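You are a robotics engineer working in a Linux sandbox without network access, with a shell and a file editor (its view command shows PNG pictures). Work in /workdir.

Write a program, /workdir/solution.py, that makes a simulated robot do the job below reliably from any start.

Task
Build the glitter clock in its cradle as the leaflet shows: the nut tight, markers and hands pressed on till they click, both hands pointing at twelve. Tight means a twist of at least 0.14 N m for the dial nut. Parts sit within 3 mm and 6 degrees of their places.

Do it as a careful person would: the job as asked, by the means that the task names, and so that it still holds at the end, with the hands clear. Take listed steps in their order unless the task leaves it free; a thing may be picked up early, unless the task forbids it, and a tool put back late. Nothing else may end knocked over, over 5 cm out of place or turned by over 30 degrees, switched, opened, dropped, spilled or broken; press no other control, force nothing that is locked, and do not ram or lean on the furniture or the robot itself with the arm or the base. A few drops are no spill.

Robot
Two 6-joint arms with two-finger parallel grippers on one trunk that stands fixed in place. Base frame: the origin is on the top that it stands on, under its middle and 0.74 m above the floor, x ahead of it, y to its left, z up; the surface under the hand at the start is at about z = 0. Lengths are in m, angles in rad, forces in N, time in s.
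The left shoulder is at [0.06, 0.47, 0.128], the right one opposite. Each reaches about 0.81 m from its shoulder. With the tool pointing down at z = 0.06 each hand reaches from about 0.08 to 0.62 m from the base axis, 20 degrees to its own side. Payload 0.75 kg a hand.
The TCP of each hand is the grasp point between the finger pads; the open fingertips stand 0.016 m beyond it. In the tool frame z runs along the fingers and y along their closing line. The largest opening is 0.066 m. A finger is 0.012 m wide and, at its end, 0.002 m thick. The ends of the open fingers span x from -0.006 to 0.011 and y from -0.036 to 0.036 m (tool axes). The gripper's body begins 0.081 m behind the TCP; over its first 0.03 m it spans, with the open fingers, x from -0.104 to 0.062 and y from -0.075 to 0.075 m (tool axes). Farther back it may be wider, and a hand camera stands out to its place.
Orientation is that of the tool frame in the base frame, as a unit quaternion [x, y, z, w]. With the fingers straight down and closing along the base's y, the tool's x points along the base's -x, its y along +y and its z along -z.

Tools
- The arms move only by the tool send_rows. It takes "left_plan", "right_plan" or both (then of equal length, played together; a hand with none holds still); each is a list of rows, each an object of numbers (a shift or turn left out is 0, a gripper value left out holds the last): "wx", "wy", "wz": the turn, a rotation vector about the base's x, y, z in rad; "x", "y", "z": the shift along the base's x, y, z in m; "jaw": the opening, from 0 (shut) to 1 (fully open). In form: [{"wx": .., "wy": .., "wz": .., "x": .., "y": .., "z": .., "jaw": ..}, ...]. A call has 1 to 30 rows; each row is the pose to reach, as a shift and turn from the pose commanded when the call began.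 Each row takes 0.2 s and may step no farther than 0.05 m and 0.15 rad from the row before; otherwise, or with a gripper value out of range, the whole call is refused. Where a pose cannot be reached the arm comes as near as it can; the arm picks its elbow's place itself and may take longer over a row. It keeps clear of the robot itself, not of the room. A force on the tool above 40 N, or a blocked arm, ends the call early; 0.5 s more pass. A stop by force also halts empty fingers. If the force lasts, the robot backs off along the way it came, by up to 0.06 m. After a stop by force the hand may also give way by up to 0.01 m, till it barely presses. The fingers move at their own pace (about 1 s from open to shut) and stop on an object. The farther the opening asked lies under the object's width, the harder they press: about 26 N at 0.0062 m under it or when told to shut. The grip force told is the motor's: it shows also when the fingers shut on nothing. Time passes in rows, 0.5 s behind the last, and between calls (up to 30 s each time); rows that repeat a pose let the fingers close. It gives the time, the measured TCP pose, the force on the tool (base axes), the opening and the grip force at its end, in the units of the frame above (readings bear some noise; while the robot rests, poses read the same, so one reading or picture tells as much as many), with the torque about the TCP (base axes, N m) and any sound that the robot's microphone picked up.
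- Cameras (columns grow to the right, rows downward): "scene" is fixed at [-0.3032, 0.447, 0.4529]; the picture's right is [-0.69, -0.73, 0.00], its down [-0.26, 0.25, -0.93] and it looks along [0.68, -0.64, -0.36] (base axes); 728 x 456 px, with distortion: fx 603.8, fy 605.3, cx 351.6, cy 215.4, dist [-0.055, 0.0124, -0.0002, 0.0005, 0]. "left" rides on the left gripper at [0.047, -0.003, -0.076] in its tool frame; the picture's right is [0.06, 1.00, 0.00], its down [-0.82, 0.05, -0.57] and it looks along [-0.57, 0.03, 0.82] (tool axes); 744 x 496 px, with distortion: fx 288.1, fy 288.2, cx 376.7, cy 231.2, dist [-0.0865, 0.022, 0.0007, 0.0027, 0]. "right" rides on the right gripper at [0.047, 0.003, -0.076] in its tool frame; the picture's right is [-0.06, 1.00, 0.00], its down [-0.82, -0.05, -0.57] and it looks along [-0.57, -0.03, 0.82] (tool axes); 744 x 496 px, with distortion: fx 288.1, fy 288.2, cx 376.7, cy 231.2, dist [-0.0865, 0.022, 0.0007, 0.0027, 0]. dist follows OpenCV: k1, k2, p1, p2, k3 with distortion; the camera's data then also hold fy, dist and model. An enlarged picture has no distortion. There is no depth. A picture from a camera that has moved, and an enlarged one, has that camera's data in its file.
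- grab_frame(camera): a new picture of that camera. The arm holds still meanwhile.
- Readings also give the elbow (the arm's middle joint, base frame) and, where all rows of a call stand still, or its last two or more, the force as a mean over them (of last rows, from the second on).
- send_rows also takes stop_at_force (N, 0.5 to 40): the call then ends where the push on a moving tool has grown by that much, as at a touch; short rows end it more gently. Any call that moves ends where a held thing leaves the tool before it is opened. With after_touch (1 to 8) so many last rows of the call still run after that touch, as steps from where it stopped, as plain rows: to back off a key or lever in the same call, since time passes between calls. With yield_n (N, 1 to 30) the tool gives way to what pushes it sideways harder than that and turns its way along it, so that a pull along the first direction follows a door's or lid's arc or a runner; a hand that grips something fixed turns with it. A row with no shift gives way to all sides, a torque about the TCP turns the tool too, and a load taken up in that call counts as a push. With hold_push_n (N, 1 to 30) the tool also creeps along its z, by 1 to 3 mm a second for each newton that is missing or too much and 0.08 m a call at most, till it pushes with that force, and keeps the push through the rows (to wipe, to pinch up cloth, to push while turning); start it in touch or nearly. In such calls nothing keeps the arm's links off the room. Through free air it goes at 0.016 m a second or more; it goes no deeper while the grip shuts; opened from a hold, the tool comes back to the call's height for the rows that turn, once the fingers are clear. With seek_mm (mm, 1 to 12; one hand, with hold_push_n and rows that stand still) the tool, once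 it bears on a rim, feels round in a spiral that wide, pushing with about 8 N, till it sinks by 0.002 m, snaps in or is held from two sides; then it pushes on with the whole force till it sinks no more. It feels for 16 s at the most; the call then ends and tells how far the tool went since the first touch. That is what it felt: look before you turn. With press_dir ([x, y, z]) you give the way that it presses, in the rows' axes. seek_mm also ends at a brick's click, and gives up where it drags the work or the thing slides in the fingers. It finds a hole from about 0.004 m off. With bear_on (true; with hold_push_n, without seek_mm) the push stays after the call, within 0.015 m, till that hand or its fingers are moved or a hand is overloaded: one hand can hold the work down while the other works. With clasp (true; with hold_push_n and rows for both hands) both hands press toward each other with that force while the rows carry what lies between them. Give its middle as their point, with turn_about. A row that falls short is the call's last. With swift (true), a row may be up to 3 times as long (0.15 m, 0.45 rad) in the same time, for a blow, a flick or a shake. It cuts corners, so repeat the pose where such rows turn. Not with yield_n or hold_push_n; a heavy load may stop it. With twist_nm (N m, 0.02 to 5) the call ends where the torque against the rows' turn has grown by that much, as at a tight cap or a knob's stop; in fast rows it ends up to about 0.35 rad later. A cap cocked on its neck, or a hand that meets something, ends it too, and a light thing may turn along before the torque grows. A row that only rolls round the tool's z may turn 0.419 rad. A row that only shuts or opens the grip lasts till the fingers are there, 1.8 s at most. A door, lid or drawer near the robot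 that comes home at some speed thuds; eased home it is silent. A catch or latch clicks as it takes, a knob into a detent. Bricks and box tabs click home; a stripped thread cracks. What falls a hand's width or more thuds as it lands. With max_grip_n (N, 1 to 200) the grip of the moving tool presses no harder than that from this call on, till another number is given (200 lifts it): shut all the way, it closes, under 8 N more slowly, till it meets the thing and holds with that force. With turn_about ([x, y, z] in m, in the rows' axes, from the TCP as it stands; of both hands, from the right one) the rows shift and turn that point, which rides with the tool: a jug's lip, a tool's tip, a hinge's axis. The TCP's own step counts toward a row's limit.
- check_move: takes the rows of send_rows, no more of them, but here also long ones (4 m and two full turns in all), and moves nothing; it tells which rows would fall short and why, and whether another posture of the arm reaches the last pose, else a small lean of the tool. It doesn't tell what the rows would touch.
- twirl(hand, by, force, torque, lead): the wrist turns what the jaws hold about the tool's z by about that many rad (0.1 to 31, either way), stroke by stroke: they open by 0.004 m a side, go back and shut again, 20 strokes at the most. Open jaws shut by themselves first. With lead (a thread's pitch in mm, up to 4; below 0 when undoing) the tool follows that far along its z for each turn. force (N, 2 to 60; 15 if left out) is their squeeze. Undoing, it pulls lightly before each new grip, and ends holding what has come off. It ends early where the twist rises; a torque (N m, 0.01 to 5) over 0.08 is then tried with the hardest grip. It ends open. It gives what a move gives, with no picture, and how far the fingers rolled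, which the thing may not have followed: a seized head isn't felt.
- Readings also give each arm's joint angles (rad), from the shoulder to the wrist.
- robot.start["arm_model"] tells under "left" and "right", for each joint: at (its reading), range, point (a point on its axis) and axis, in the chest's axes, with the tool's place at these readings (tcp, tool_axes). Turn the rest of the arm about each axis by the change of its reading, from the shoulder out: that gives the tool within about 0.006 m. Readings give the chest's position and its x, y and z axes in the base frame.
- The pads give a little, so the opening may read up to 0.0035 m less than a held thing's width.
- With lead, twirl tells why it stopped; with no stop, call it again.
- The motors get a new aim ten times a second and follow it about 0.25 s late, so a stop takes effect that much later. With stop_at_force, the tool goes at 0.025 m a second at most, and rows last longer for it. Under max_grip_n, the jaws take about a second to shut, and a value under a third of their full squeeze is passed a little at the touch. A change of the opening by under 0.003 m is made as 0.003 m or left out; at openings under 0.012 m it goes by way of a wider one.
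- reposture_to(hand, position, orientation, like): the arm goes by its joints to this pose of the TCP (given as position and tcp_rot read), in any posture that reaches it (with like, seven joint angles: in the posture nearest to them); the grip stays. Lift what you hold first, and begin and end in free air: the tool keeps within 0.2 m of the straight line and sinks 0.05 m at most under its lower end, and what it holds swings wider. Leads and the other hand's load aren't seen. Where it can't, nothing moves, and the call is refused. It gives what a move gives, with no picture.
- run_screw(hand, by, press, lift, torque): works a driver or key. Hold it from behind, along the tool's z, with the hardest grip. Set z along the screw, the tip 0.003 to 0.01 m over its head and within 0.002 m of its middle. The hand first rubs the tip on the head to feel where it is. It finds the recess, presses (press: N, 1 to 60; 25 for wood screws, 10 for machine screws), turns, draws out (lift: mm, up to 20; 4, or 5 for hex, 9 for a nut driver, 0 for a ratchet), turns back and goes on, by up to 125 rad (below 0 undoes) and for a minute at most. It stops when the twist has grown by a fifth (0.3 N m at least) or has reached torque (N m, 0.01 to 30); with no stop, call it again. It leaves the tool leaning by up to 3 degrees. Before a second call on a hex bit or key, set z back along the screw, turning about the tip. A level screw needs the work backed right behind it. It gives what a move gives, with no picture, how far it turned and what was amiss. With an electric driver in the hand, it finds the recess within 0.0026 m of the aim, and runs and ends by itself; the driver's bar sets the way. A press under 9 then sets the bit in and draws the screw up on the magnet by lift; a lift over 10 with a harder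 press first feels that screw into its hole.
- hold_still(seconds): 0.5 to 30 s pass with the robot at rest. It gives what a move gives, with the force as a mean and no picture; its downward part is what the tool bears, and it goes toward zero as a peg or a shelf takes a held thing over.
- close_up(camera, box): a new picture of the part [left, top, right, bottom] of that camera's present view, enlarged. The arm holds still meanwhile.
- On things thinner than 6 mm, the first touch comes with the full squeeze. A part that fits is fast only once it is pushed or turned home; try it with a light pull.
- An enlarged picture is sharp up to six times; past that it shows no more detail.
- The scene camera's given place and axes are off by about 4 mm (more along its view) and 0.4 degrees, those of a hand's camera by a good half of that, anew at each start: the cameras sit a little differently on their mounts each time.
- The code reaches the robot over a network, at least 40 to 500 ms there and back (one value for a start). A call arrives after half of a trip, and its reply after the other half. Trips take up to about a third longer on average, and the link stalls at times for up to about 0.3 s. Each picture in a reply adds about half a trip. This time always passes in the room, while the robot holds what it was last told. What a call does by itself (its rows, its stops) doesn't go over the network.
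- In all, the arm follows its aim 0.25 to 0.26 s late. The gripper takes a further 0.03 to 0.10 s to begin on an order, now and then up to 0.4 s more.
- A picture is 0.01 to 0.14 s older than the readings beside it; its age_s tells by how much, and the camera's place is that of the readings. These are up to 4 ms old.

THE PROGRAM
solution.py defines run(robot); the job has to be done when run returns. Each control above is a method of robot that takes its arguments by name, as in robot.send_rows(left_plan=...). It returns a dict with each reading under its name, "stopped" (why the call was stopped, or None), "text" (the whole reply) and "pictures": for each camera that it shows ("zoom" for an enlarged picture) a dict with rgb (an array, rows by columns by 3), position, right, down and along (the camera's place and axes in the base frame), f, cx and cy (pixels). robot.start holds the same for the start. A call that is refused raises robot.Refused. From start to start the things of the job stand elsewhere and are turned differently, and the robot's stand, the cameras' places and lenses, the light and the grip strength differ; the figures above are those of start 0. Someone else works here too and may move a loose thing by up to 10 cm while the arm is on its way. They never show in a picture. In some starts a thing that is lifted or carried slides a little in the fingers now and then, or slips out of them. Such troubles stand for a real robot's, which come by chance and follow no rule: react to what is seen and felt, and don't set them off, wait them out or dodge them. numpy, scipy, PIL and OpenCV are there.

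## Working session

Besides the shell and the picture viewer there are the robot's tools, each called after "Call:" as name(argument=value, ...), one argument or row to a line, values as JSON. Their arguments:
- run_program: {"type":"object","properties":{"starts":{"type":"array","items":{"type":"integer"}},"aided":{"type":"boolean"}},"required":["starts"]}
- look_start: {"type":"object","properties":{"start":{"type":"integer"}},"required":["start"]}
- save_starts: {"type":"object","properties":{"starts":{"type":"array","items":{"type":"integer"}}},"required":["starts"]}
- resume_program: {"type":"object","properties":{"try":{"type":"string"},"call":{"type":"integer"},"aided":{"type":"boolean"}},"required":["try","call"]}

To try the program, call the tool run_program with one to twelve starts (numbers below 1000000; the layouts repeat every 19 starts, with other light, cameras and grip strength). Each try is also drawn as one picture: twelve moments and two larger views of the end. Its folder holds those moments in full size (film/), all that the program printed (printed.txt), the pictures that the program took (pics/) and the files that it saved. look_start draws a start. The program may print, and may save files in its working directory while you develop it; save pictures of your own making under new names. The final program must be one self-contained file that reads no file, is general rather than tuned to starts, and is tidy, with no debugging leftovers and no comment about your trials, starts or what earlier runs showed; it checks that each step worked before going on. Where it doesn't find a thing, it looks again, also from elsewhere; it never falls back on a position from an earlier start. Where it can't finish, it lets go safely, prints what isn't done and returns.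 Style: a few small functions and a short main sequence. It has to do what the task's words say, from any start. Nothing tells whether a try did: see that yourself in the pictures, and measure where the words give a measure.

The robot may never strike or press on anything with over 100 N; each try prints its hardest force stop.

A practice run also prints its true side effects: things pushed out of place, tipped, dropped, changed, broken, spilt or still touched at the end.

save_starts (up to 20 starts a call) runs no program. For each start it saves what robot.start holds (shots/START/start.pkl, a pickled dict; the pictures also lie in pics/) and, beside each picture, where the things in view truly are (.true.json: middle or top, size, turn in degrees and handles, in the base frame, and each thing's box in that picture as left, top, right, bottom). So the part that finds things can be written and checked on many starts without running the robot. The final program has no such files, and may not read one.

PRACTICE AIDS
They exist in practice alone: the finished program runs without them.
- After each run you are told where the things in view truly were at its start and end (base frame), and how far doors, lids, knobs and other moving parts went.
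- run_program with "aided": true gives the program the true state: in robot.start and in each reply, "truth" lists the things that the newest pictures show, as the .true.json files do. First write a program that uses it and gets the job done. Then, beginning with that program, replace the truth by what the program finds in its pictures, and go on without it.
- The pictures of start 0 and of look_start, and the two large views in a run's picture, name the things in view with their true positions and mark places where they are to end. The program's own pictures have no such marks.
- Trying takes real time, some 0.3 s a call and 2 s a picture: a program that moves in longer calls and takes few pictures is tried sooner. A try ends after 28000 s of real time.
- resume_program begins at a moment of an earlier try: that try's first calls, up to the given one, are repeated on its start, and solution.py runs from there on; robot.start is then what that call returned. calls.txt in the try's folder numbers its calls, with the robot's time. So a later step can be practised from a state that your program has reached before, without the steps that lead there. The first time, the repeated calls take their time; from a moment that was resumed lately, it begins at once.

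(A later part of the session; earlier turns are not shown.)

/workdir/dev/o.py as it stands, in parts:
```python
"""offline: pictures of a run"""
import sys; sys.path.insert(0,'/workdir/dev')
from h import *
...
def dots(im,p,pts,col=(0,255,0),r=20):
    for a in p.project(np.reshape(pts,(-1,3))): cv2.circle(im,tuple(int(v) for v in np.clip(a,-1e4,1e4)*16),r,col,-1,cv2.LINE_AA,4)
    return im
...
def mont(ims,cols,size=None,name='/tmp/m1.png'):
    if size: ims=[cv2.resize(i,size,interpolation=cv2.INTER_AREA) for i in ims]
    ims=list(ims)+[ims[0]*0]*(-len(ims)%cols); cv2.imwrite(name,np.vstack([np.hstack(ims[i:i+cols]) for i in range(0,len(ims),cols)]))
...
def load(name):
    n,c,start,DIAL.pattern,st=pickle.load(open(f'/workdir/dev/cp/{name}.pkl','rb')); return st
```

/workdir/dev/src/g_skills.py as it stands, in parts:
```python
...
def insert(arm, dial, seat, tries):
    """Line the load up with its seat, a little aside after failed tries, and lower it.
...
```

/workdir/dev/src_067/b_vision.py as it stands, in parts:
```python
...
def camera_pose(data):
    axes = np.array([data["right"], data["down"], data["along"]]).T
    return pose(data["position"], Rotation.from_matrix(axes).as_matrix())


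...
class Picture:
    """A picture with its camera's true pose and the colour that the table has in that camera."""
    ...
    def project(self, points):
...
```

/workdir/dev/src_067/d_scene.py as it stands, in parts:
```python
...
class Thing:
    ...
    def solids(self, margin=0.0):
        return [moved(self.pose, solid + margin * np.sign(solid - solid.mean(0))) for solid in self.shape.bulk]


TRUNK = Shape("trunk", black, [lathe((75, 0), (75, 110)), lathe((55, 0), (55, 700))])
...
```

Call:
run_program(
  starts=[60,61,62,63,64,65,66,67,68,69,70,71],
)

```text
start 60: the program ran to its end; ended at 2253 s after 1218 calls; force stops 0; side effects: none; picture: runs/069_start60/film.png
truly, at the start (base frame, m): clock cradle middle [0.318, -0.244, 0.021], turned -90.0 degrees; clock movement middle [0.063, -0.315, 0.024], turned -67.0 degrees; glitter clock dial middle [0.263, -0.446, 0.05], turned -98.0 degrees; dial nut middle [0.446, -0.2, 0.005], turned -179.0 degrees; small hour marker middle [0.181, 0.022, 0.007], turned 83.0 degrees; small hour marker middle [0.257, -0.01, 0.012], turned -91.0 degrees; large hour marker middle [0.258, 0.035, 0.012], turned -91.0 degrees; small hour marker middle [0.341, -0.019, 0.007], turned 115.0 degrees; small hour marker middle [0.212, -0.054, 0.012], turned -91.0 degrees; large hour marker middle [0.168, -0.192, 0.008], turned 9.0 degrees; small hour marker middle [0.153, -0.231, 0.007], turned 65.0 degrees; small hour marker middle [0.257, -0.055, 0.012], turned -91.0 degrees; large hour marker middle [0.302, -0.055, 0.012], turned -91.0 degrees; small hour marker middle [0.303, 0.035, 0.012], turned -91.0 degrees; small hour marker middle [0.343, -0.149, 0.007], turned -113.0 degrees; large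 hour marker middle [0.212, -0.009, 0.012], turned -91.0 degrees
truly, at the end (base frame, m): clock cradle middle [0.314, -0.244, 0.021], turned -92.0 degrees; clock movement middle [0.318, -0.244, 0.053], turned -92.0 degrees; glitter clock dial middle [0.313, -0.244, 0.047], turned -92.0 degrees; dial nut middle [0.313, -0.244, 0.056], turned 57.0 degrees; small hour marker middle [0.372, -0.213, 0.055], turned 138.0 degrees; small hour marker middle [0.255, -0.274, 0.055], turned 116.0 degrees; large hour marker middle [0.316, -0.178, 0.055], turned 144.0 degrees; small hour marker middle [0.283, -0.185, 0.055], turned -128.0 degrees; small hour marker middle [0.344, -0.302, 0.055], turned -129.0 degrees; large hour marker middle [0.379, -0.247, 0.055], turned 26.0 degrees; small hour marker middle [0.369, -0.279, 0.055], turned 75.0 degrees; small hour marker middle [0.278, -0.3, 0.055], turned -93.0 degrees; large hour marker middle [0.31, -0.31, 0.055], turned 129.0 degrees; small hour marker middle [0.257, -0.208, 0.055], turned -43.0 degrees; small hour marker middle [0.349, -0.188, 0.055], turned -156.0 degrees; large hour marker middle [0.247, -0.241, 0.055], turned -154.0 degrees
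Trouble with the movement: the movement has slipped in the fingers
Trouble with the movement: there is no place to put the movement down
Trouble with the movement: the movement cannot be made out
Trouble with the marker at 11: the small marker has not clicked

start 61: the program ran to its end; ended at 2058 s after 1071 calls; force stops 0; side effects: none; picture: runs/069_start61/film.png
truly, at the start (base frame, m): clock cradle middle [0.379, -0.234, 0.021], turned -104.0 degrees; clock movement middle [0.198, -0.255, 0.024], turned -63.0 degrees; glitter clock dial middle [0.419, -0.422, 0.05], turned -85.0 degrees; dial nut middle [0.456, -0.083, 0.005], turned -92.0 degrees; small hour marker middle [0.088, 0.029, 0.007], turned 68.0 degrees; small hour marker middle [0.308, 0.034, 0.012], turned -90.0 degrees; large hour marker middle [0.308, 0.079, 0.012], turned -90.0 degrees; small hour marker middle [0.476, -0.042, 0.007], turned -105.0 degrees; small hour marker middle [0.263, -0.011, 0.012], turned -90.0 degrees; large hour marker middle [0.308, -0.056, 0.012], turned -90.0 degrees; small hour marker middle [0.308, -0.011, 0.012], turned -90.0 degrees; large hour marker middle [0.416, -0.11, 0.008], turned -4.0 degrees; small hour marker middle [0.353, 0.079, 0.012], turned -90.0 degrees; small hour marker middle [0.38, -0.122, 0.007], turned -173.0 degrees; large hour marker middle [0.12, -0.035, 0.008], turned -131.0 degrees; hour hand middle [0.42, -0.026, 0.004], turned -104.0 degrees
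truly, at the end (base frame, m): clock cradle middle [0.377, -0.233, 0.021], turned -105.0 degrees; clock movement middle [0.382, -0.234, 0.053], turned -105.0 degrees; glitter clock dial middle [0.377, -0.233, 0.047], turned -106.0 degrees; dial nut middle [0.377, -0.233, 0.056], turned -177.0 degrees; small hour marker middle [0.088, 0.029, 0.007], turned 68.0 degrees; small hour marker middle [0.313, -0.249, 0.055], turned 168.0 degrees; large hour marker middle [0.395, -0.169, 0.055], turned 172.0 degrees; small hour marker middle [0.424, -0.187, 0.055], turned 29.0 degrees; small hour marker middle [0.33, -0.279, 0.055], turned 128.0 degrees; large hour marker middle [0.359, -0.296, 0.055], turned -78.0 degrees; small hour marker middle [0.423, -0.28, 0.055], turned 92.0 degrees; small hour marker middle [0.394, -0.297, 0.055], turned -58.0 degrees; large hour marker middle [0.313, -0.215, 0.055], turned -104.0 degrees; small hour marker middle [0.361, -0.169, 0.055], turned 21.0 degrees; small hour marker middle [0.331, -0.186, 0.055], turned -92.0 degrees; large hour marker middle [0.441, -0.251, 0.055], turned -78.0 degrees
Trouble with the marker at 11: no small marker is to be seen
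Trouble with the marker at 11: no small marker is to be seen
Trouble with the marker at 11: no small marker is to be seen
Trouble with the marker at 11: no small marker is to be seen
Trouble with the marker at 11: no small marker is to be seen
Trouble with the marker at 11: no small marker is to be seen
Not done: the marker at 11, the hour hand, the minute hand

start 62: the program ran to its end; ended at 1838 s after 984 calls; force stops 0; side effects: none; picture: runs/069_start62/film.png
truly, at the start (base frame, m): clock cradle middle [0.368, -0.194, 0.021], turned -90.0 degrees; clock movement middle [0.225, -0.426, 0.024], turned -25.0 degrees; glitter clock dial middle [0.4, -0.463, 0.05], turned -69.0 degrees; dial nut middle [0.497, -0.039, 0.005], turned -17.0 degrees; small hour marker middle [0.256, 0.082, 0.012], turned -88.0 degrees; small hour marker middle [0.303, 0.039, 0.012], turned -88.0 degrees; large hour marker middle [0.301, 0.084, 0.012], turned -88.0 degrees; small hour marker middle [0.348, 0.04, 0.012], turned -88.0 degrees; small hour marker middle [0.26, -0.008, 0.012], turned -88.0 degrees; large hour marker middle [0.306, -0.051, 0.012], turned -88.0 degrees; small hour marker middle [0.252, -0.105, 0.007], turned -43.0 degrees; small hour marker middle [0.305, -0.006, 0.012], turned -88.0 degrees; large hour marker middle [0.457, -0.081, 0.008], turned -56.0 degrees; small hour marker middle [0.346, 0.085, 0.012], turned -88.0 degrees; small hour marker middle [0.351, -0.049, 0.012], turned -88.0 degrees; large hour marker middle [0.258, 0.037, 0.012], turned -88.0 degrees
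truly, at the end (base frame, m): clock cradle middle [0.362, -0.196, 0.021], turned -92.0 degrees; clock movement middle [0.367, -0.197, 0.053], turned -92.0 degrees; glitter clock dial middle [0.362, -0.197, 0.047], turned -92.0 degrees; dial nut middle [0.362, -0.197, 0.056], turned -23.0 degrees; small hour marker middle [0.397, -0.141, 0.055], turned 155.0 degrees; small hour marker middle [0.304, -0.228, 0.055], turned 180.0 degrees; large hour marker middle [0.364, -0.131, 0.055], turned 138.0 degrees; small hour marker middle [0.331, -0.139, 0.055], turned 129.0 degrees; small hour marker middle [0.393, -0.255, 0.055], turned 167.0 degrees; large hour marker middle [0.428, -0.199, 0.055], turned 24.0 degrees; small hour marker middle [0.418, -0.232, 0.055], turned -107.0 degrees; small hour marker middle [0.327, -0.253, 0.055], turned 34.0 degrees; large hour marker middle [0.296, -0.195, 0.055], turned -22.0 degrees; small hour marker middle [0.42, -0.166, 0.055], turned 178.0 degrees; small hour marker middle [0.306, -0.162, 0.055], turned 155.0 degrees; large hour marker middle [0.36, -0.263, 0.055], turned -136.0 degrees
Trouble with the marker at 2: the dial is no longer where it was

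start 63: the program ran to its end; ended at 1585 s after 886 calls; force stops 0; side effects: none; picture: runs/069_start63/film.png
truly, at the start (base frame, m): clock cradle middle [0.268, -0.194, 0.021], turned -90.0 degrees; clock movement middle [0.171, -0.347, 0.024], turned -84.0 degrees; glitter clock dial middle [0.332, -0.414, 0.05], turned -89.0 degrees; dial nut middle [0.376, -0.106, 0.005], turned 87.0 degrees; small hour marker middle [0.168, 0.054, 0.012], turned -85.0 degrees; small hour marker middle [0.217, 0.013, 0.012], turned -85.0 degrees; large hour marker middle [0.213, 0.058, 0.012], turned -85.0 degrees; small hour marker middle [0.262, 0.017, 0.012], turned -85.0 degrees; small hour marker middle [0.176, -0.036, 0.012], turned -85.0 degrees; large hour marker middle [0.225, -0.076, 0.012], turned -85.0 degrees; small hour marker middle [0.132, -0.153, 0.007], turned 132.0 degrees; small hour marker middle [0.221, -0.032, 0.012], turned -85.0 degrees; large hour marker middle [0.266, -0.027, 0.012], turned -85.0 degrees; small hour marker middle [0.258, 0.062, 0.012], turned -85.0 degrees; small hour marker middle [0.145, -0.203, 0.007], turned 43.0 degrees; large hour marker middle [0.172, 0.009, 0.012], turned -85.0 degrees
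truly, at the end (base frame, m): clock cradle middle [0.263, -0.201, 0.021], turned -92.0 degrees; clock movement middle [0.268, -0.201, 0.053], turned -92.0 degrees; glitter clock dial middle [0.262, -0.201, 0.047], turned -92.0 degrees; dial nut middle [0.263, -0.201, 0.056], turned -94.0 degrees; small hour marker middle [0.32, -0.17, 0.055], turned 36.0 degrees; small hour marker middle [0.206, -0.167, 0.055], turned 145.0 degrees; large hour marker middle [0.264, -0.135, 0.055], turned 111.0 degrees; small hour marker middle [0.231, -0.143, 0.055], turned -67.0 degrees; small hour marker middle [0.204, -0.233, 0.055], turned -107.0 degrees; large hour marker middle [0.328, -0.203, 0.055], turned 14.0 degrees; small hour marker middle [0.294, -0.259, 0.055], turned 161.0 degrees; small hour marker middle [0.228, -0.257, 0.055], turned -126.0 degrees; large hour marker middle [0.26, -0.267, 0.055], turned -150.0 degrees; small hour marker middle [0.297, -0.145, 0.055], turned 57.0 degrees; small hour marker middle [0.318, -0.236, 0.055], turned 33.0 degrees; large hour marker middle [0.196, -0.199, 0.055], turned -124.0 degrees

start 64: the program ran to its end; ended at 2112 s after 1048 calls; force stops 0; side effects: none; picture: runs/069_start64/film.png
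truly, at the start (base frame, m): clock cradle middle [0.368, -0.194, 0.021], turned -90.0 degrees; clock movement middle [0.196, -0.216, 0.024], turned 93.0 degrees; glitter clock dial middle [0.323, -0.382, 0.05], turned -93.0 degrees; dial nut middle [0.481, -0.098, 0.005], turned 26.0 degrees; small hour marker middle [0.189, -0.051, 0.007], turned 157.0 degrees; small hour marker middle [0.308, 0.034, 0.012], turned -90.0 degrees; large hour marker middle [0.308, 0.079, 0.012], turned -90.0 degrees; small hour marker middle [0.353, 0.034, 0.012], turned -90.0 degrees; small hour marker middle [0.263, -0.011, 0.012], turned -90.0 degrees; large hour marker middle [0.261, -0.159, 0.008], turned 175.0 degrees; small hour marker middle [0.206, -0.141, 0.007], turned 97.0 degrees; small hour marker middle [0.308, -0.011, 0.012], turned -90.0 degrees; large hour marker middle [0.264, -0.106, 0.008], turned -171.0 degrees; small hour marker middle [0.443, 0.093, 0.007], turned -154.0 degrees; small hour marker middle [0.413, -0.044, 0.007], turned 131.0 degrees; large hour marker middle [0.144, -0.057, 0.008], turned -40.0 degrees
truly, at the end (base frame, m): clock cradle middle [0.366, -0.194, 0.021], turned -90.0 degrees; clock movement middle [0.37, -0.194, 0.053], turned -90.0 degrees; glitter clock dial middle [0.365, -0.194, 0.047], turned -91.0 degrees; dial nut middle [0.365, -0.194, 0.056], turned 22.0 degrees; small hour marker middle [0.397, -0.252, 0.055], turned -10.0 degrees; small hour marker middle [0.308, -0.16, 0.055], turned 152.0 degrees; large hour marker middle [0.366, -0.128, 0.055], turned -102.0 degrees; small hour marker middle [0.333, -0.137, 0.055], turned 145.0 degrees; small hour marker middle [0.331, -0.251, 0.055], turned -29.0 degrees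; large hour marker middle [0.431, -0.195, 0.055], turned 158.0 degrees; small hour marker middle [0.422, -0.228, 0.055], turned -29.0 degrees; small hour marker middle [0.308, -0.226, 0.055], turned 122.0 degrees; large hour marker middle [0.364, -0.26, 0.055], turned 131.0 degrees; small hour marker middle [0.423, -0.162, 0.055], turned 87.0 degrees; small hour marker middle [0.399, -0.138, 0.055], turned 98.0 degrees; large hour marker middle [0.299, -0.193, 0.055], turned -46.0 degrees
Trouble with the marker at 9: the large marker has not clicked

start 65: the program ran to its end; ended at 497 s after 238 calls; force stops 0; side effects: none; picture: runs/069_start65/film.png
truly, at the start (base frame, m): clock cradle middle [0.401, -0.193, 0.021], turned -159.0 degrees; clock movement middle [0.25, -0.206, 0.024], turned -105.0 degrees; glitter clock dial middle [0.351, -0.458, 0.05], turned -106.0 degrees; dial nut middle [0.422, -0.066, 0.005], turned 115.0 degrees; small hour marker middle [0.17, -0.03, 0.007], turned 93.0 degrees; small hour marker middle [0.308, 0.034, 0.012], turned -90.0 degrees; large hour marker middle [0.308, 0.079, 0.012], turned -90.0 degrees; small hour marker middle [0.353, 0.034, 0.012], turned -90.0 degrees; small hour marker middle [0.263, -0.011, 0.012], turned -90.0 degrees; large hour marker middle [0.24, -0.098, 0.008], turned -94.0 degrees; small hour marker middle [0.244, -0.267, 0.007], turned -19.0 degrees; small hour marker middle [0.308, -0.011, 0.012], turned -90.0 degrees; large hour marker middle [0.44, -0.012, 0.008], turned 125.0 degrees; small hour marker middle [0.517, 0.075, 0.007], turned 153.0 degrees; small hour marker middle [0.38, -0.063, 0.007], turned 43.0 degrees; large hour marker middle [0.15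, 0.056, 0.008], turned 51.0 degrees
truly, at the end (base frame, m): clock cradle middle [0.402, -0.191, 0.021], turned -159.0 degrees; clock movement middle [0.404, -0.196, 0.053], turned -159.0 degrees; glitter clock dial middle [0.402, -0.191, 0.047], turned -159.0 degrees; dial nut middle [0.422, -0.066, 0.005], turned 115.0 degrees; small hour marker middle [0.17, -0.03, 0.007], turned 93.0 degrees; small hour marker middle [0.308, 0.034, 0.012], turned -90.0 degrees; large hour marker middle [0.308, 0.079, 0.012], turned -90.0 degrees; small hour marker middle [0.353, 0.034, 0.012], turned -90.0 degrees; small hour marker middle [0.263, -0.011, 0.012], turned -90.0 degrees; large hour marker middle [0.24, -0.098, 0.008], turned -94.0 degrees; small hour marker middle [0.244, -0.267, 0.007], turned -19.0 degrees; small hour marker middle [0.308, -0.011, 0.012], turned -90.0 degrees; large hour marker middle [0.44, -0.012, 0.008], turned 125.0 degrees; small hour marker middle [0.517, 0.075, 0.007], turned 153.0 degrees; small hour marker middle [0.38, -0.063, 0.007], turned 43.0 degrees; large hour marker middle [0.15, 0.056, 0.008], turned 51.0 degrees
Trouble with the dial: the dial has slipped out of the fingers
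Trouble with the dial: the dial cannot be made out
Trouble with the dial: the dial cannot be made out
Trouble with the dial: the dial cannot be made out
Trouble with the dial: the dial cannot be made out
Trouble with the dial: the dial cannot be made out
Not done: the dial, putting on the nut, tightening the nut, the marker at 12, the marker at 3, the marker at 6, the marker at 9, the marker at 1, the marker at 2, the marker at 4, the marker at 5, the marker at 7, the marker at 8, the marker at 10, the marker at 11, the hour hand, the minute hand

start 66: the program ran to its end; ended at 1918 s after 1029 calls; force stops 0; side effects: none; picture: runs/069_start66/film.png
truly, at the start (base frame, m): clock cradle middle [0.406, -0.217, 0.021], turned 64.0 degrees; clock movement middle [0.24, -0.389, 0.024], turned 173.0 degrees; glitter clock dial middle [0.388, -0.481, 0.05], turned -83.0 degrees; dial nut middle [0.455, -0.046, 0.005], turned 125.0 degrees; small hour marker middle [0.263, 0.078, 0.012], turned -90.0 degrees; small hour marker middle [0.308, 0.033, 0.012], turned -90.0 degrees; large hour marker middle [0.308, 0.078, 0.012], turned -90.0 degrees; small hour marker middle [0.353, 0.033, 0.012], turned -90.0 degrees; small hour marker middle [0.263, -0.012, 0.012], turned -90.0 degrees; large hour marker middle [0.308, -0.057, 0.012], turned -90.0 degrees; small hour marker middle [0.284, -0.188, 0.007], turned 105.0 degrees; small hour marker middle [0.308, -0.012, 0.012], turned -90.0 degrees; large hour marker middle [0.353, -0.012, 0.012], turned -90.0 degrees; small hour marker middle [0.41, 0.08, 0.007], turned 122.0 degrees; small hour marker middle [0.353, -0.057, 0.012], turned -90.0 degrees; large hour marker middle [0.263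, 0.033, 0.012], turned -90.0 degrees
truly, at the end (base frame, m): clock cradle middle [0.404, -0.222, 0.021], turned 63.0 degrees; clock movement middle [0.399, -0.22, 0.053], turned 63.0 degrees; glitter clock dial middle [0.403, -0.222, 0.047], turned 63.0 degrees; dial nut middle [0.403, -0.222, 0.056], turned -34.0 degrees; small hour marker middle [0.407, -0.288, 0.055], turned 32.0 degrees; small hour marker middle [0.439, -0.277, 0.055], turned -131.0 degrees; large hour marker middle [0.373, -0.281, 0.055], turned -48.0 degrees; small hour marker middle [0.348, -0.258, 0.055], turned 111.0 degrees; small hour marker middle [0.368, -0.167, 0.055], turned -148.0 degrees; large hour marker middle [0.345, -0.192, 0.055], turned 112.0 degrees; small hour marker middle [0.4, -0.156, 0.055], turned 92.0 degrees; small hour marker middle [0.459, -0.186, 0.055], turned -89.0 degrees; large hour marker middle [0.433, -0.163, 0.055], turned 153.0 degrees; small hour marker middle [0.338, -0.225, 0.055], turned -126.0 degrees; small hour marker middle [0.469, -0.219, 0.055], turned -86.0 degrees; large hour marker middle [0.462, -0.252, 0.055], turned -121.0 degrees

start 67: the program ran to its end; ended at 1952 s after 1056 calls; force stops 0; side effects: none; picture: runs/069_start67/film.png
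truly, at the start (base frame, m): clock cradle middle [0.334, -0.226, 0.021], turned -78.0 degrees; clock movement middle [0.13, -0.27, 0.024], turned 152.0 degrees; glitter clock dial middle [0.293, -0.423, 0.05], turned -95.0 degrees; dial nut middle [0.37, -0.06, 0.005], turned 30.0 degrees; small hour marker middle [0.163, 0.079, 0.012], turned -90.0 degrees; small hour marker middle [0.208, 0.034, 0.012], turned -90.0 degrees; large hour marker middle [0.208, 0.079, 0.012], turned -90.0 degrees; small hour marker middle [0.331, 0.081, 0.007], turned 170.0 degrees; small hour marker middle [0.163, -0.011, 0.012], turned -90.0 degrees; large hour marker middle [0.208, -0.056, 0.012], turned -90.0 degrees; small hour marker middle [0.209, -0.171, 0.007], turned -72.0 degrees; small hour marker middle [0.208, -0.011, 0.012], turned -90.0 degrees; large hour marker middle [0.309, -0.048, 0.008], turned -48.0 degrees; small hour marker middle [0.253, 0.079, 0.012], turned -90.0 degrees; small hour marker middle [0.219, -0.118, 0.007], turned 111.0 degrees; large hour marker middle [0.103, 0.041, 0.008], turned 109.0 degrees
truly, at the end (base frame, m): clock cradle middle [0.331, -0.228, 0.021], turned -80.0 degrees; clock movement middle [0.336, -0.226, 0.053], turned -80.0 degrees; glitter clock dial middle [0.33, -0.227, 0.047], turned -80.0 degrees; dial nut middle [0.331, -0.227, 0.056], turned 30.0 degrees; small hour marker middle [0.353, -0.165, 0.055], turned -134.0 degrees; small hour marker middle [0.372, -0.278, 0.055], turned -158.0 degrees; large hour marker middle [0.319, -0.162, 0.055], turned -105.0 degrees; small hour marker middle [0.381, -0.185, 0.055], turned -60.0 degrees; small hour marker middle [0.28, -0.269, 0.055], turned 138.0 degrees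; large hour marker middle [0.395, -0.216, 0.055], turned -95.0 degrees; small hour marker middle [0.392, -0.25, 0.055], turned 63.0 degrees; small hour marker middle [0.268, -0.204, 0.055], turned 169.0 degrees; large hour marker middle [0.341, -0.292, 0.055], turned -69.0 degrees; small hour marker middle [0.288, -0.176, 0.055], turned 141.0 degrees; small hour marker middle [0.307, -0.289, 0.055], turned -144.0 degrees; large hour marker middle [0.265, -0.238, 0.055], turned 159.0 degrees

start 68: the program ran to its end; ended at 2401 s after 1071 calls; force stops 0; side effects: none; picture: runs/069_start68/film.png
truly, at the start (base frame, m): clock cradle middle [0.368, -0.194, 0.021], turned -90.0 degrees; clock movement middle [0.207, -0.298, 0.024], turned 171.0 degrees; glitter clock dial middle [0.389, -0.426, 0.05], turned -95.0 degrees; dial nut middle [0.419, -0.083, 0.005], turned -99.0 degrees; small hour marker middle [0.131, 0.056, 0.007], turned -178.0 degrees; small hour marker middle [0.308, 0.034, 0.012], turned -90.0 degrees; large hour marker middle [0.308, 0.079, 0.012], turned -90.0 degrees; small hour marker middle [0.353, 0.034, 0.012], turned -90.0 degrees; small hour marker middle [0.151, -0.015, 0.007], turned 36.0 degrees; large hour marker middle [0.308, -0.056, 0.012], turned -90.0 degrees; small hour marker middle [0.127, -0.145, 0.007], turned -74.0 degrees; small hour marker middle [0.293, -0.035, 0.015], turned 40.0 degrees; large hour marker middle [0.399, 0.011, 0.008], turned -82.0 degrees; small hour marker middle [0.353, 0.079, 0.012], turned -90.0 degrees; small hour marker middle [0.353, -0.056, 0.012], turned -90.0 degrees; large hour marker middle [0.101, -0.042, 0.008], turned 153.0 degrees
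truly, at the end (base frame, m): clock cradle middle [0.365, -0.196, 0.021], turned -91.0 degrees; clock movement middle [0.37, -0.197, 0.053], turned -92.0 degrees; glitter clock dial middle [0.365, -0.196, 0.047], turned -92.0 degrees; dial nut middle [0.365, -0.197, 0.056], turned -138.0 degrees; small hour marker middle [0.423, -0.165, 0.055], turned -77.0 degrees; small hour marker middle [0.309, -0.162, 0.055], turned 122.0 degrees; large hour marker middle [0.367, -0.13, 0.055], turned 174.0 degrees; small hour marker middle [0.334, -0.138, 0.055], turned -83.0 degrees; small hour marker middle [0.396, -0.255, 0.055], turned 56.0 degrees; large hour marker middle [0.363, -0.262, 0.055], turned 164.0 degrees; small hour marker middle [0.421, -0.231, 0.055], turned 139.0 degrees; small hour marker middle [0.307, -0.228, 0.055], turned -65.0 degrees; large hour marker middle [0.299, -0.195, 0.055], turned -119.0 degrees; small hour marker middle [0.4, -0.14, 0.055], turned -122.0 degrees; small hour marker middle [0.33, -0.253, 0.055], turned -136.0 degrees; large hour marker middle [0.431, -0.198, 0.055], turned -126.0 degrees
Trouble with the marker at 11: the fingers did not get hold of the lying small marker
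Trouble with the marker at 11: the small marker has slipped out of the fingers
Trouble with the marker at 11: the fingers did not get hold of the lying small marker

start 69: the program ran to its end; ended at 2174 s after 997 calls; force stops 0; side effects: none; picture: runs/069_start69/film.png
truly, at the start (base frame, m): clock cradle middle [0.396, -0.348, 0.021], turned -127.0 degrees; clock movement middle [0.22, -0.295, 0.024], turned 81.0 degrees; glitter clock dial middle [0.297, -0.554, 0.05], turned -103.0 degrees; dial nut middle [0.467, -0.178, 0.005], turned 59.0 degrees; small hour marker middle [0.081, -0.098, 0.007], turned 46.0 degrees; small hour marker middle [0.308, -0.066, 0.012], turned -90.0 degrees; large hour marker middle [0.308, -0.021, 0.012], turned -90.0 degrees; small hour marker middle [0.353, -0.066, 0.012], turned -90.0 degrees; small hour marker middle [0.194, -0.181, 0.007], turned -83.0 degrees; large hour marker middle [0.308, -0.156, 0.012], turned -90.0 degrees; small hour marker middle [0.118, -0.218, 0.007], turned 91.0 degrees; small hour marker middle [0.308, -0.111, 0.012], turned -90.0 degrees; large hour marker middle [0.353, -0.111, 0.012], turned -90.0 degrees; small hour marker middle [0.353, -0.021, 0.012], turned -90.0 degrees; small hour marker middle [0.414, -0.213, 0.007], turned -129.0 degrees; large hour marker middle [0.263, -0.066, 0.012], turned -90.0 degrees
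truly, at the end (base frame, m): clock cradle middle [0.414, -0.392, 0.021], turned -128.0 degrees; clock movement middle [0.417, -0.395, 0.053], turned -128.0 degrees; glitter clock dial middle [0.413, -0.392, 0.047], turned -128.0 degrees; dial nut middle [0.413, -0.392, 0.056], turned -109.0 degrees; small hour marker middle [0.404, -0.457, 0.055], turned -168.0 degrees; small hour marker middle [0.389, -0.331, 0.055], turned 177.0 degrees; large hour marker middle [0.361, -0.351, 0.055], turned 113.0 degrees; small hour marker middle [0.423, -0.327, 0.055], turned -75.0 degrees; small hour marker middle [0.352, -0.417, 0.055], turned 155.0 degrees; large hour marker middle [0.465, -0.433, 0.055], turned -116.0 degrees; small hour marker middle [0.438, -0.453, 0.055], turned 105.0 degrees; small hour marker middle [0.348, -0.383, 0.055], turned -134.0 degrees; large hour marker middle [0.454, -0.34, 0.055], turned 113.0 degrees; small hour marker middle [0.475, -0.367, 0.055], turned 69.0 degrees; small hour marker middle [0.479, -0.401, 0.055], turned -176.0 degrees; large hour marker middle [0.373, -0.444, 0.055], turned -145.0 degrees
Trouble with the movement: the cradle is no longer where it was
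Trouble with the movement: there is no place to put the movement down

start 70: the program ran to its end; ended at 1954 s after 1093 calls; force stops 0; side effects: none; picture: runs/069_start70/film.png
truly, at the start (base frame, m): clock cradle middle [0.268, -0.194, 0.021], turned -90.0 degrees; clock movement middle [0.115, -0.241, 0.024], turned 35.0 degrees; glitter clock dial middle [0.247, -0.398, 0.05], turned -92.0 degrees; dial nut middle [0.371, -0.069, 0.005], turned -77.0 degrees; small hour marker middle [0.128, 0.049, 0.012], turned -90.0 degrees; small hour marker middle [0.172, 0.004, 0.012], turned -90.0 degrees; large hour marker middle [0.173, 0.049, 0.012], turned -90.0 degrees; small hour marker middle [0.217, 0.003, 0.012], turned -90.0 degrees; small hour marker middle [0.127, -0.041, 0.012], turned -90.0 degrees; large hour marker middle [0.172, -0.086, 0.012], turned -90.0 degrees; small hour marker middle [0.127, -0.086, 0.012], turned -90.0 degrees; small hour marker middle [0.172, -0.041, 0.012], turned -90.0 degrees; large hour marker middle [0.217, -0.042, 0.012], turned -90.0 degrees; small hour marker middle [0.315, 0.067, 0.007], turned -75.0 degrees; small hour marker middle [0.316, -0.068, 0.007], turned -91.0 degrees; large hour marker middle [0.127, 0.004, 0.012], turned -90.0 degrees
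truly, at the end (base frame, m): clock cradle middle [0.26, -0.202, 0.021], turned -94.0 degrees; clock movement middle [0.265, -0.203, 0.053], turned -94.0 degrees; glitter clock dial middle [0.26, -0.203, 0.047], turned -94.0 degrees; dial nut middle [0.26, -0.203, 0.056], turned 147.0 degrees; small hour marker middle [0.319, -0.173, 0.055], turned 79.0 degrees; small hour marker middle [0.2, -0.232, 0.055], turned -152.0 degrees; large hour marker middle [0.264, -0.137, 0.055], turned 177.0 degrees; small hour marker middle [0.205, -0.166, 0.055], turned -168.0 degrees; small hour marker middle [0.223, -0.257, 0.055], turned 128.0 degrees; large hour marker middle [0.325, -0.207, 0.055], turned -93.0 degrees; small hour marker middle [0.314, -0.239, 0.055], turned 33.0 degrees; small hour marker middle [0.289, -0.262, 0.055], turned -73.0 degrees; large hour marker middle [0.255, -0.268, 0.055], turned -7.0 degrees; small hour marker middle [0.296, -0.148, 0.055], turned -29.0 degrees; small hour marker middle [0.23, -0.143, 0.055], turned -25.0 degrees; large hour marker middle [0.194, -0.198, 0.055], turned -44.0 degrees
Trouble with the movement: the movement cannot be made out
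Trouble with the movement: the movement has slipped out of the fingers
Trouble with the marker at 2: the dial is no longer where it was

start 71: the program ran to its end; ended at 2426 s after 1210 calls; force stops 0; side effects: none; picture: runs/069_start71/film.png
truly, at the start (base frame, m): clock cradle middle [0.405, -0.228, 0.021], turned 170.0 degrees; clock movement middle [0.155, -0.202, 0.024], turned 121.0 degrees; glitter clock dial middle [0.39, -0.436, 0.05], turned -84.0 degrees; dial nut middle [0.44, -0.068, 0.005], turned 3.0 degrees; small hour marker middle [0.084, 0.03, 0.007], turned -158.0 degrees; small hour marker middle [0.308, 0.034, 0.012], turned -90.0 degrees; large hour marker middle [0.308, 0.079, 0.012], turned -90.0 degrees; small hour marker middle [0.353, 0.034, 0.012], turned -90.0 degrees; small hour marker middle [0.203, -0.049, 0.007], turned 22.0 degrees; large hour marker middle [0.28, -0.145, 0.008], turned 138.0 degrees; small hour marker middle [0.281, -0.225, 0.007], turned -55.0 degrees; small hour marker middle [0.308, -0.011, 0.012], turned -90.0 degrees; large hour marker middle [0.45, -0.12, 0.008], turned 88.0 degrees; small hour marker middle [0.436, 0.071, 0.007], turned -154.0 degrees; small hour marker middle [0.353, -0.056, 0.012], turned -90.0 degrees; large hour marker middle [0.263, 0.034, 0.012], turned -90.0 degrees
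truly, at the end (base frame, m): clock cradle middle [0.401, -0.228, 0.021], turned 169.0 degrees; clock movement middle [0.4, -0.233, 0.053], turned 169.0 degrees; glitter clock dial middle [0.401, -0.228, 0.047], turned 170.0 degrees; dial nut middle [0.401, -0.228, 0.056], turned -8.0 degrees; small hour marker middle [0.423, -0.29, 0.055], turned 75.0 degrees; small hour marker middle [0.444, -0.178, 0.055], turned 95.0 degrees; large hour marker middle [0.466, -0.24, 0.055], turned -36.0 degrees; small hour marker middle [0.463, -0.206, 0.055], turned 40.0 degrees; small hour marker middle [0.339, -0.25, 0.055], turned 111.0 degrees; large hour marker middle [0.389, -0.293, 0.055], turned -105.0 degrees; small hour marker middle [0.358, -0.278, 0.055], turned -64.0 degrees; small hour marker middle [0.351, -0.185, 0.055], turned 169.0 degrees; large hour marker middle [0.336, -0.216, 0.055], turned 11.0 degrees; small hour marker middle [0.451, -0.271, 0.055], turned 75.0 degrees; small hour marker middle [0.379, -0.166, 0.055], turned 106.0 degrees; large hour marker middle [0.413, -0.163, 0.055], turned 101.0 degrees
Trouble with the marker at 10: the small marker has slipped out of the fingers
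Trouble with the marker at 11: the small marker has not clicked
Trouble with the hour hand: the fingers did not get hold of the hour hand
```

```bash
cd /workdir; cp solution.py dev/fallback_069.py; ls runs/069_start60 runs/069_start60/film; ls runs/069_start60/pics | tail -5; python3 - <<'EOF'
import cv2,glob,numpy as np
ims=[]
for s in (60,62,63,64,66,67,68,69,70,71):
    f=sorted(glob.glob(f'/workdir/runs/069_start{s}/pics/*zoom*.png'),key=lambda p:int(p.split('/')[-1].split('_')[0]))[-1]
    im=cv2.resize(cv2.imread(f),(400,330),interpolation=cv2.INTER_AREA); cv2.putText(im,str(s),(5,22),0,.8,(0,0,255),2); ims.append(im)
ims+=[ims[0]*0]*2
cv2.imwrite('/tmp/m1.png',np.vstack([np.hstack(ims[i:i+4]) for i in (0,4,8)]))
EOF
```

```text
runs/069_start60:
calls.txt
film
film.png
pics
printed.txt
solution.py

runs/069_start60/film:
00_0s.png
01_57s.png
02_128s.png
03_202s.png
04_326s.png
05_505s.png
06_816s.png
07_1011s.png
08_1247s.png
09_1546s.png
10_1903s.png
11_2253s.png
996_zoom.png
997_zoom.json
997_zoom.png
999_zoom.json
999_zoom.png
```

View /tmp/m1.png

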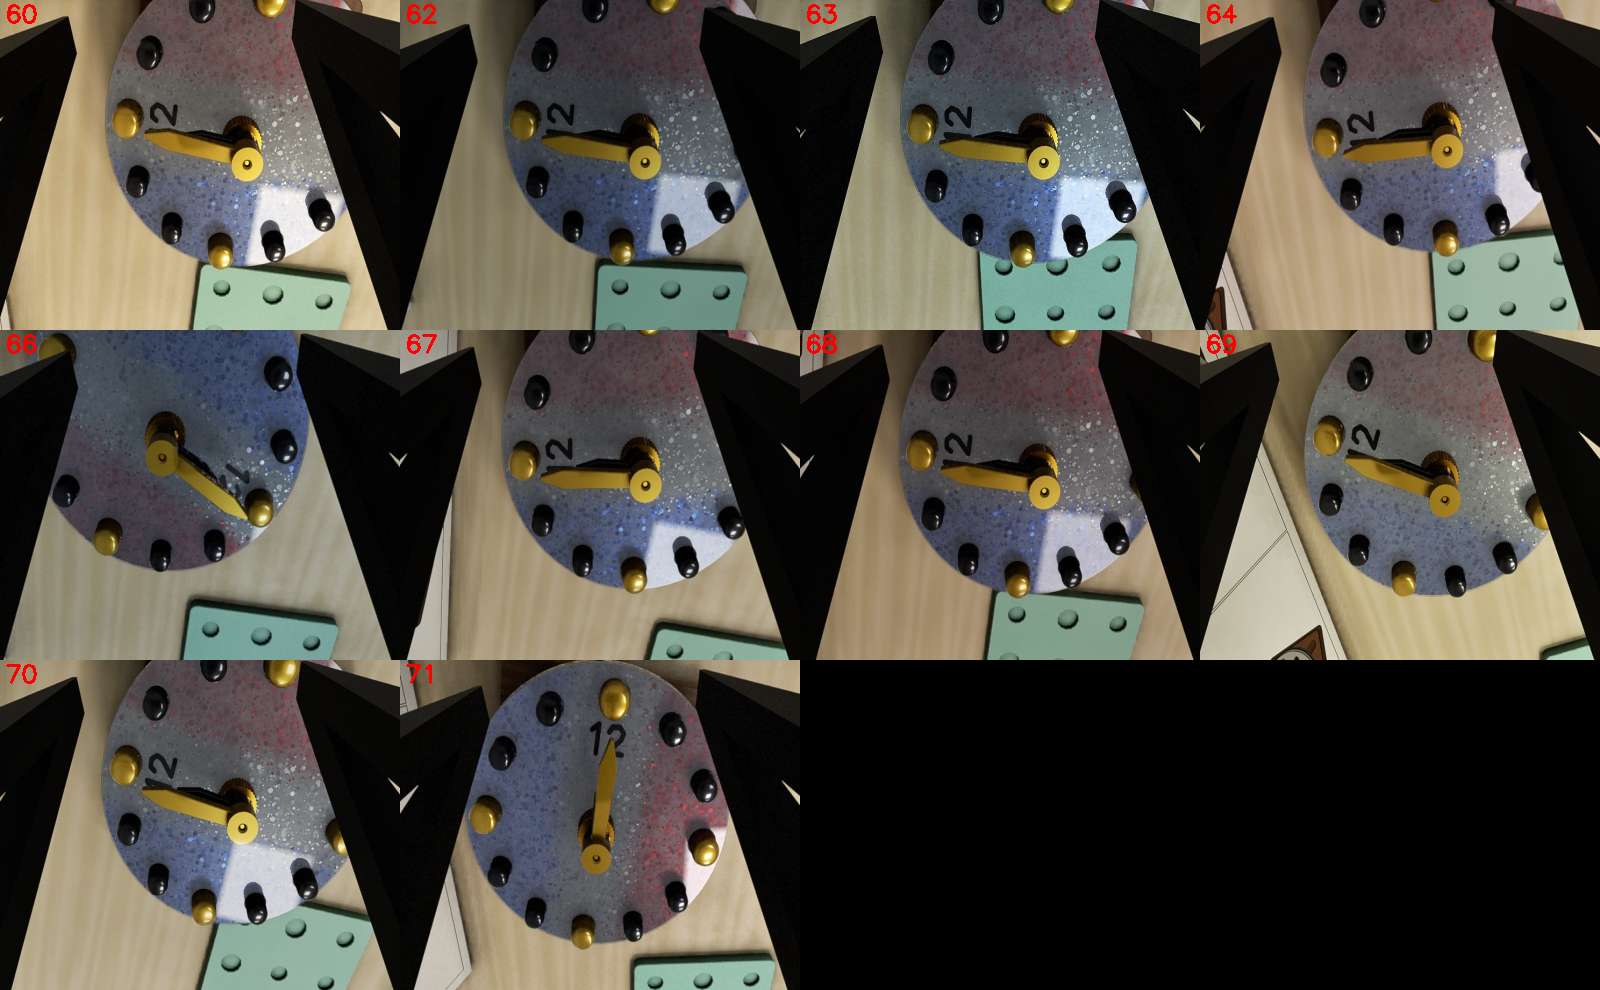

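View /workdir/runs/069_start61/film.png

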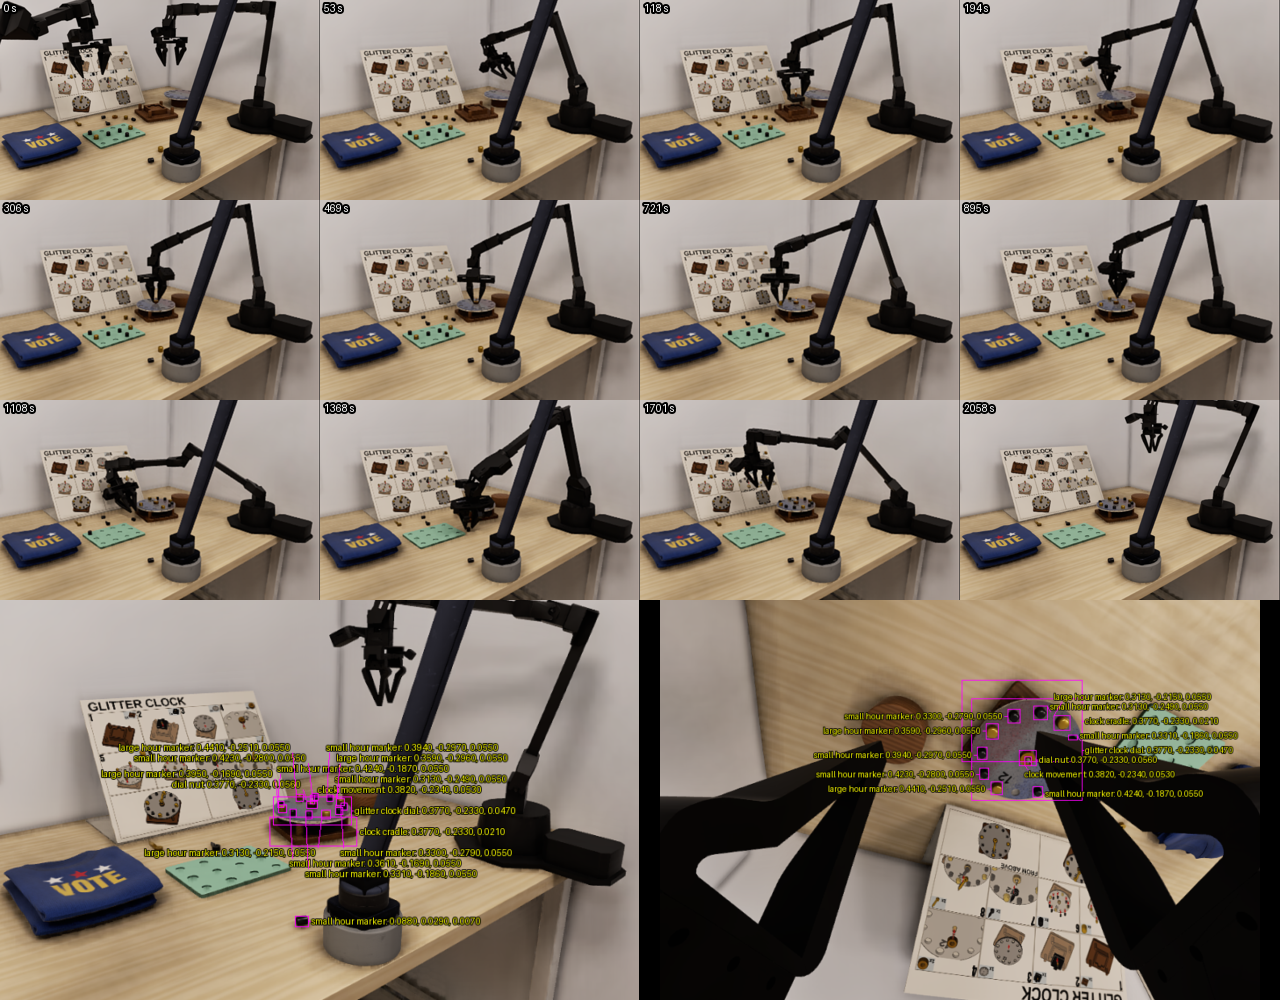

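```bash
cd /workdir; python3 - <<'EOF'
import sys; sys.path.insert(0,'/workdir/dev')
from o import *
fs=sorted([f for f in glob.glob('/workdir/runs/069_start61/pics/*.json') if 'zoom' not in f and 'true' not in f],key=lambda p:int(p.split('/')[-1].split('_')[0]))
ims=[]; P=np.array([.088,.029,.007])
for f in fs[-40:]:
    j=json.load(open(f)); j['rgb']=cv2.imread(f[:-5]+'.png')[:,:,::-1]; p=Picture(j,camera_pose(j)); uv=p.project(P)
    if (P-p.camera[:3,3])@p.camera[:3,2]>.05 and 0<uv[0]<744 and 0<uv[1]<496:
        im=j['rgb'][:,:,::-1].copy(); cv2.circle(im,tuple(int(v) for v in uv),14,(0,255,0),1); dots(im,p,np.vstack(TRUNK.solids[:1]),(0,0,255)); cv2.putText(im,os.path.basename(f),(5,20),0,.7,(0,0,255),2); ims.append(im)
print(len(ims)); mont(ims[:9],3,(620,413))
EOF
```

```text
17
```

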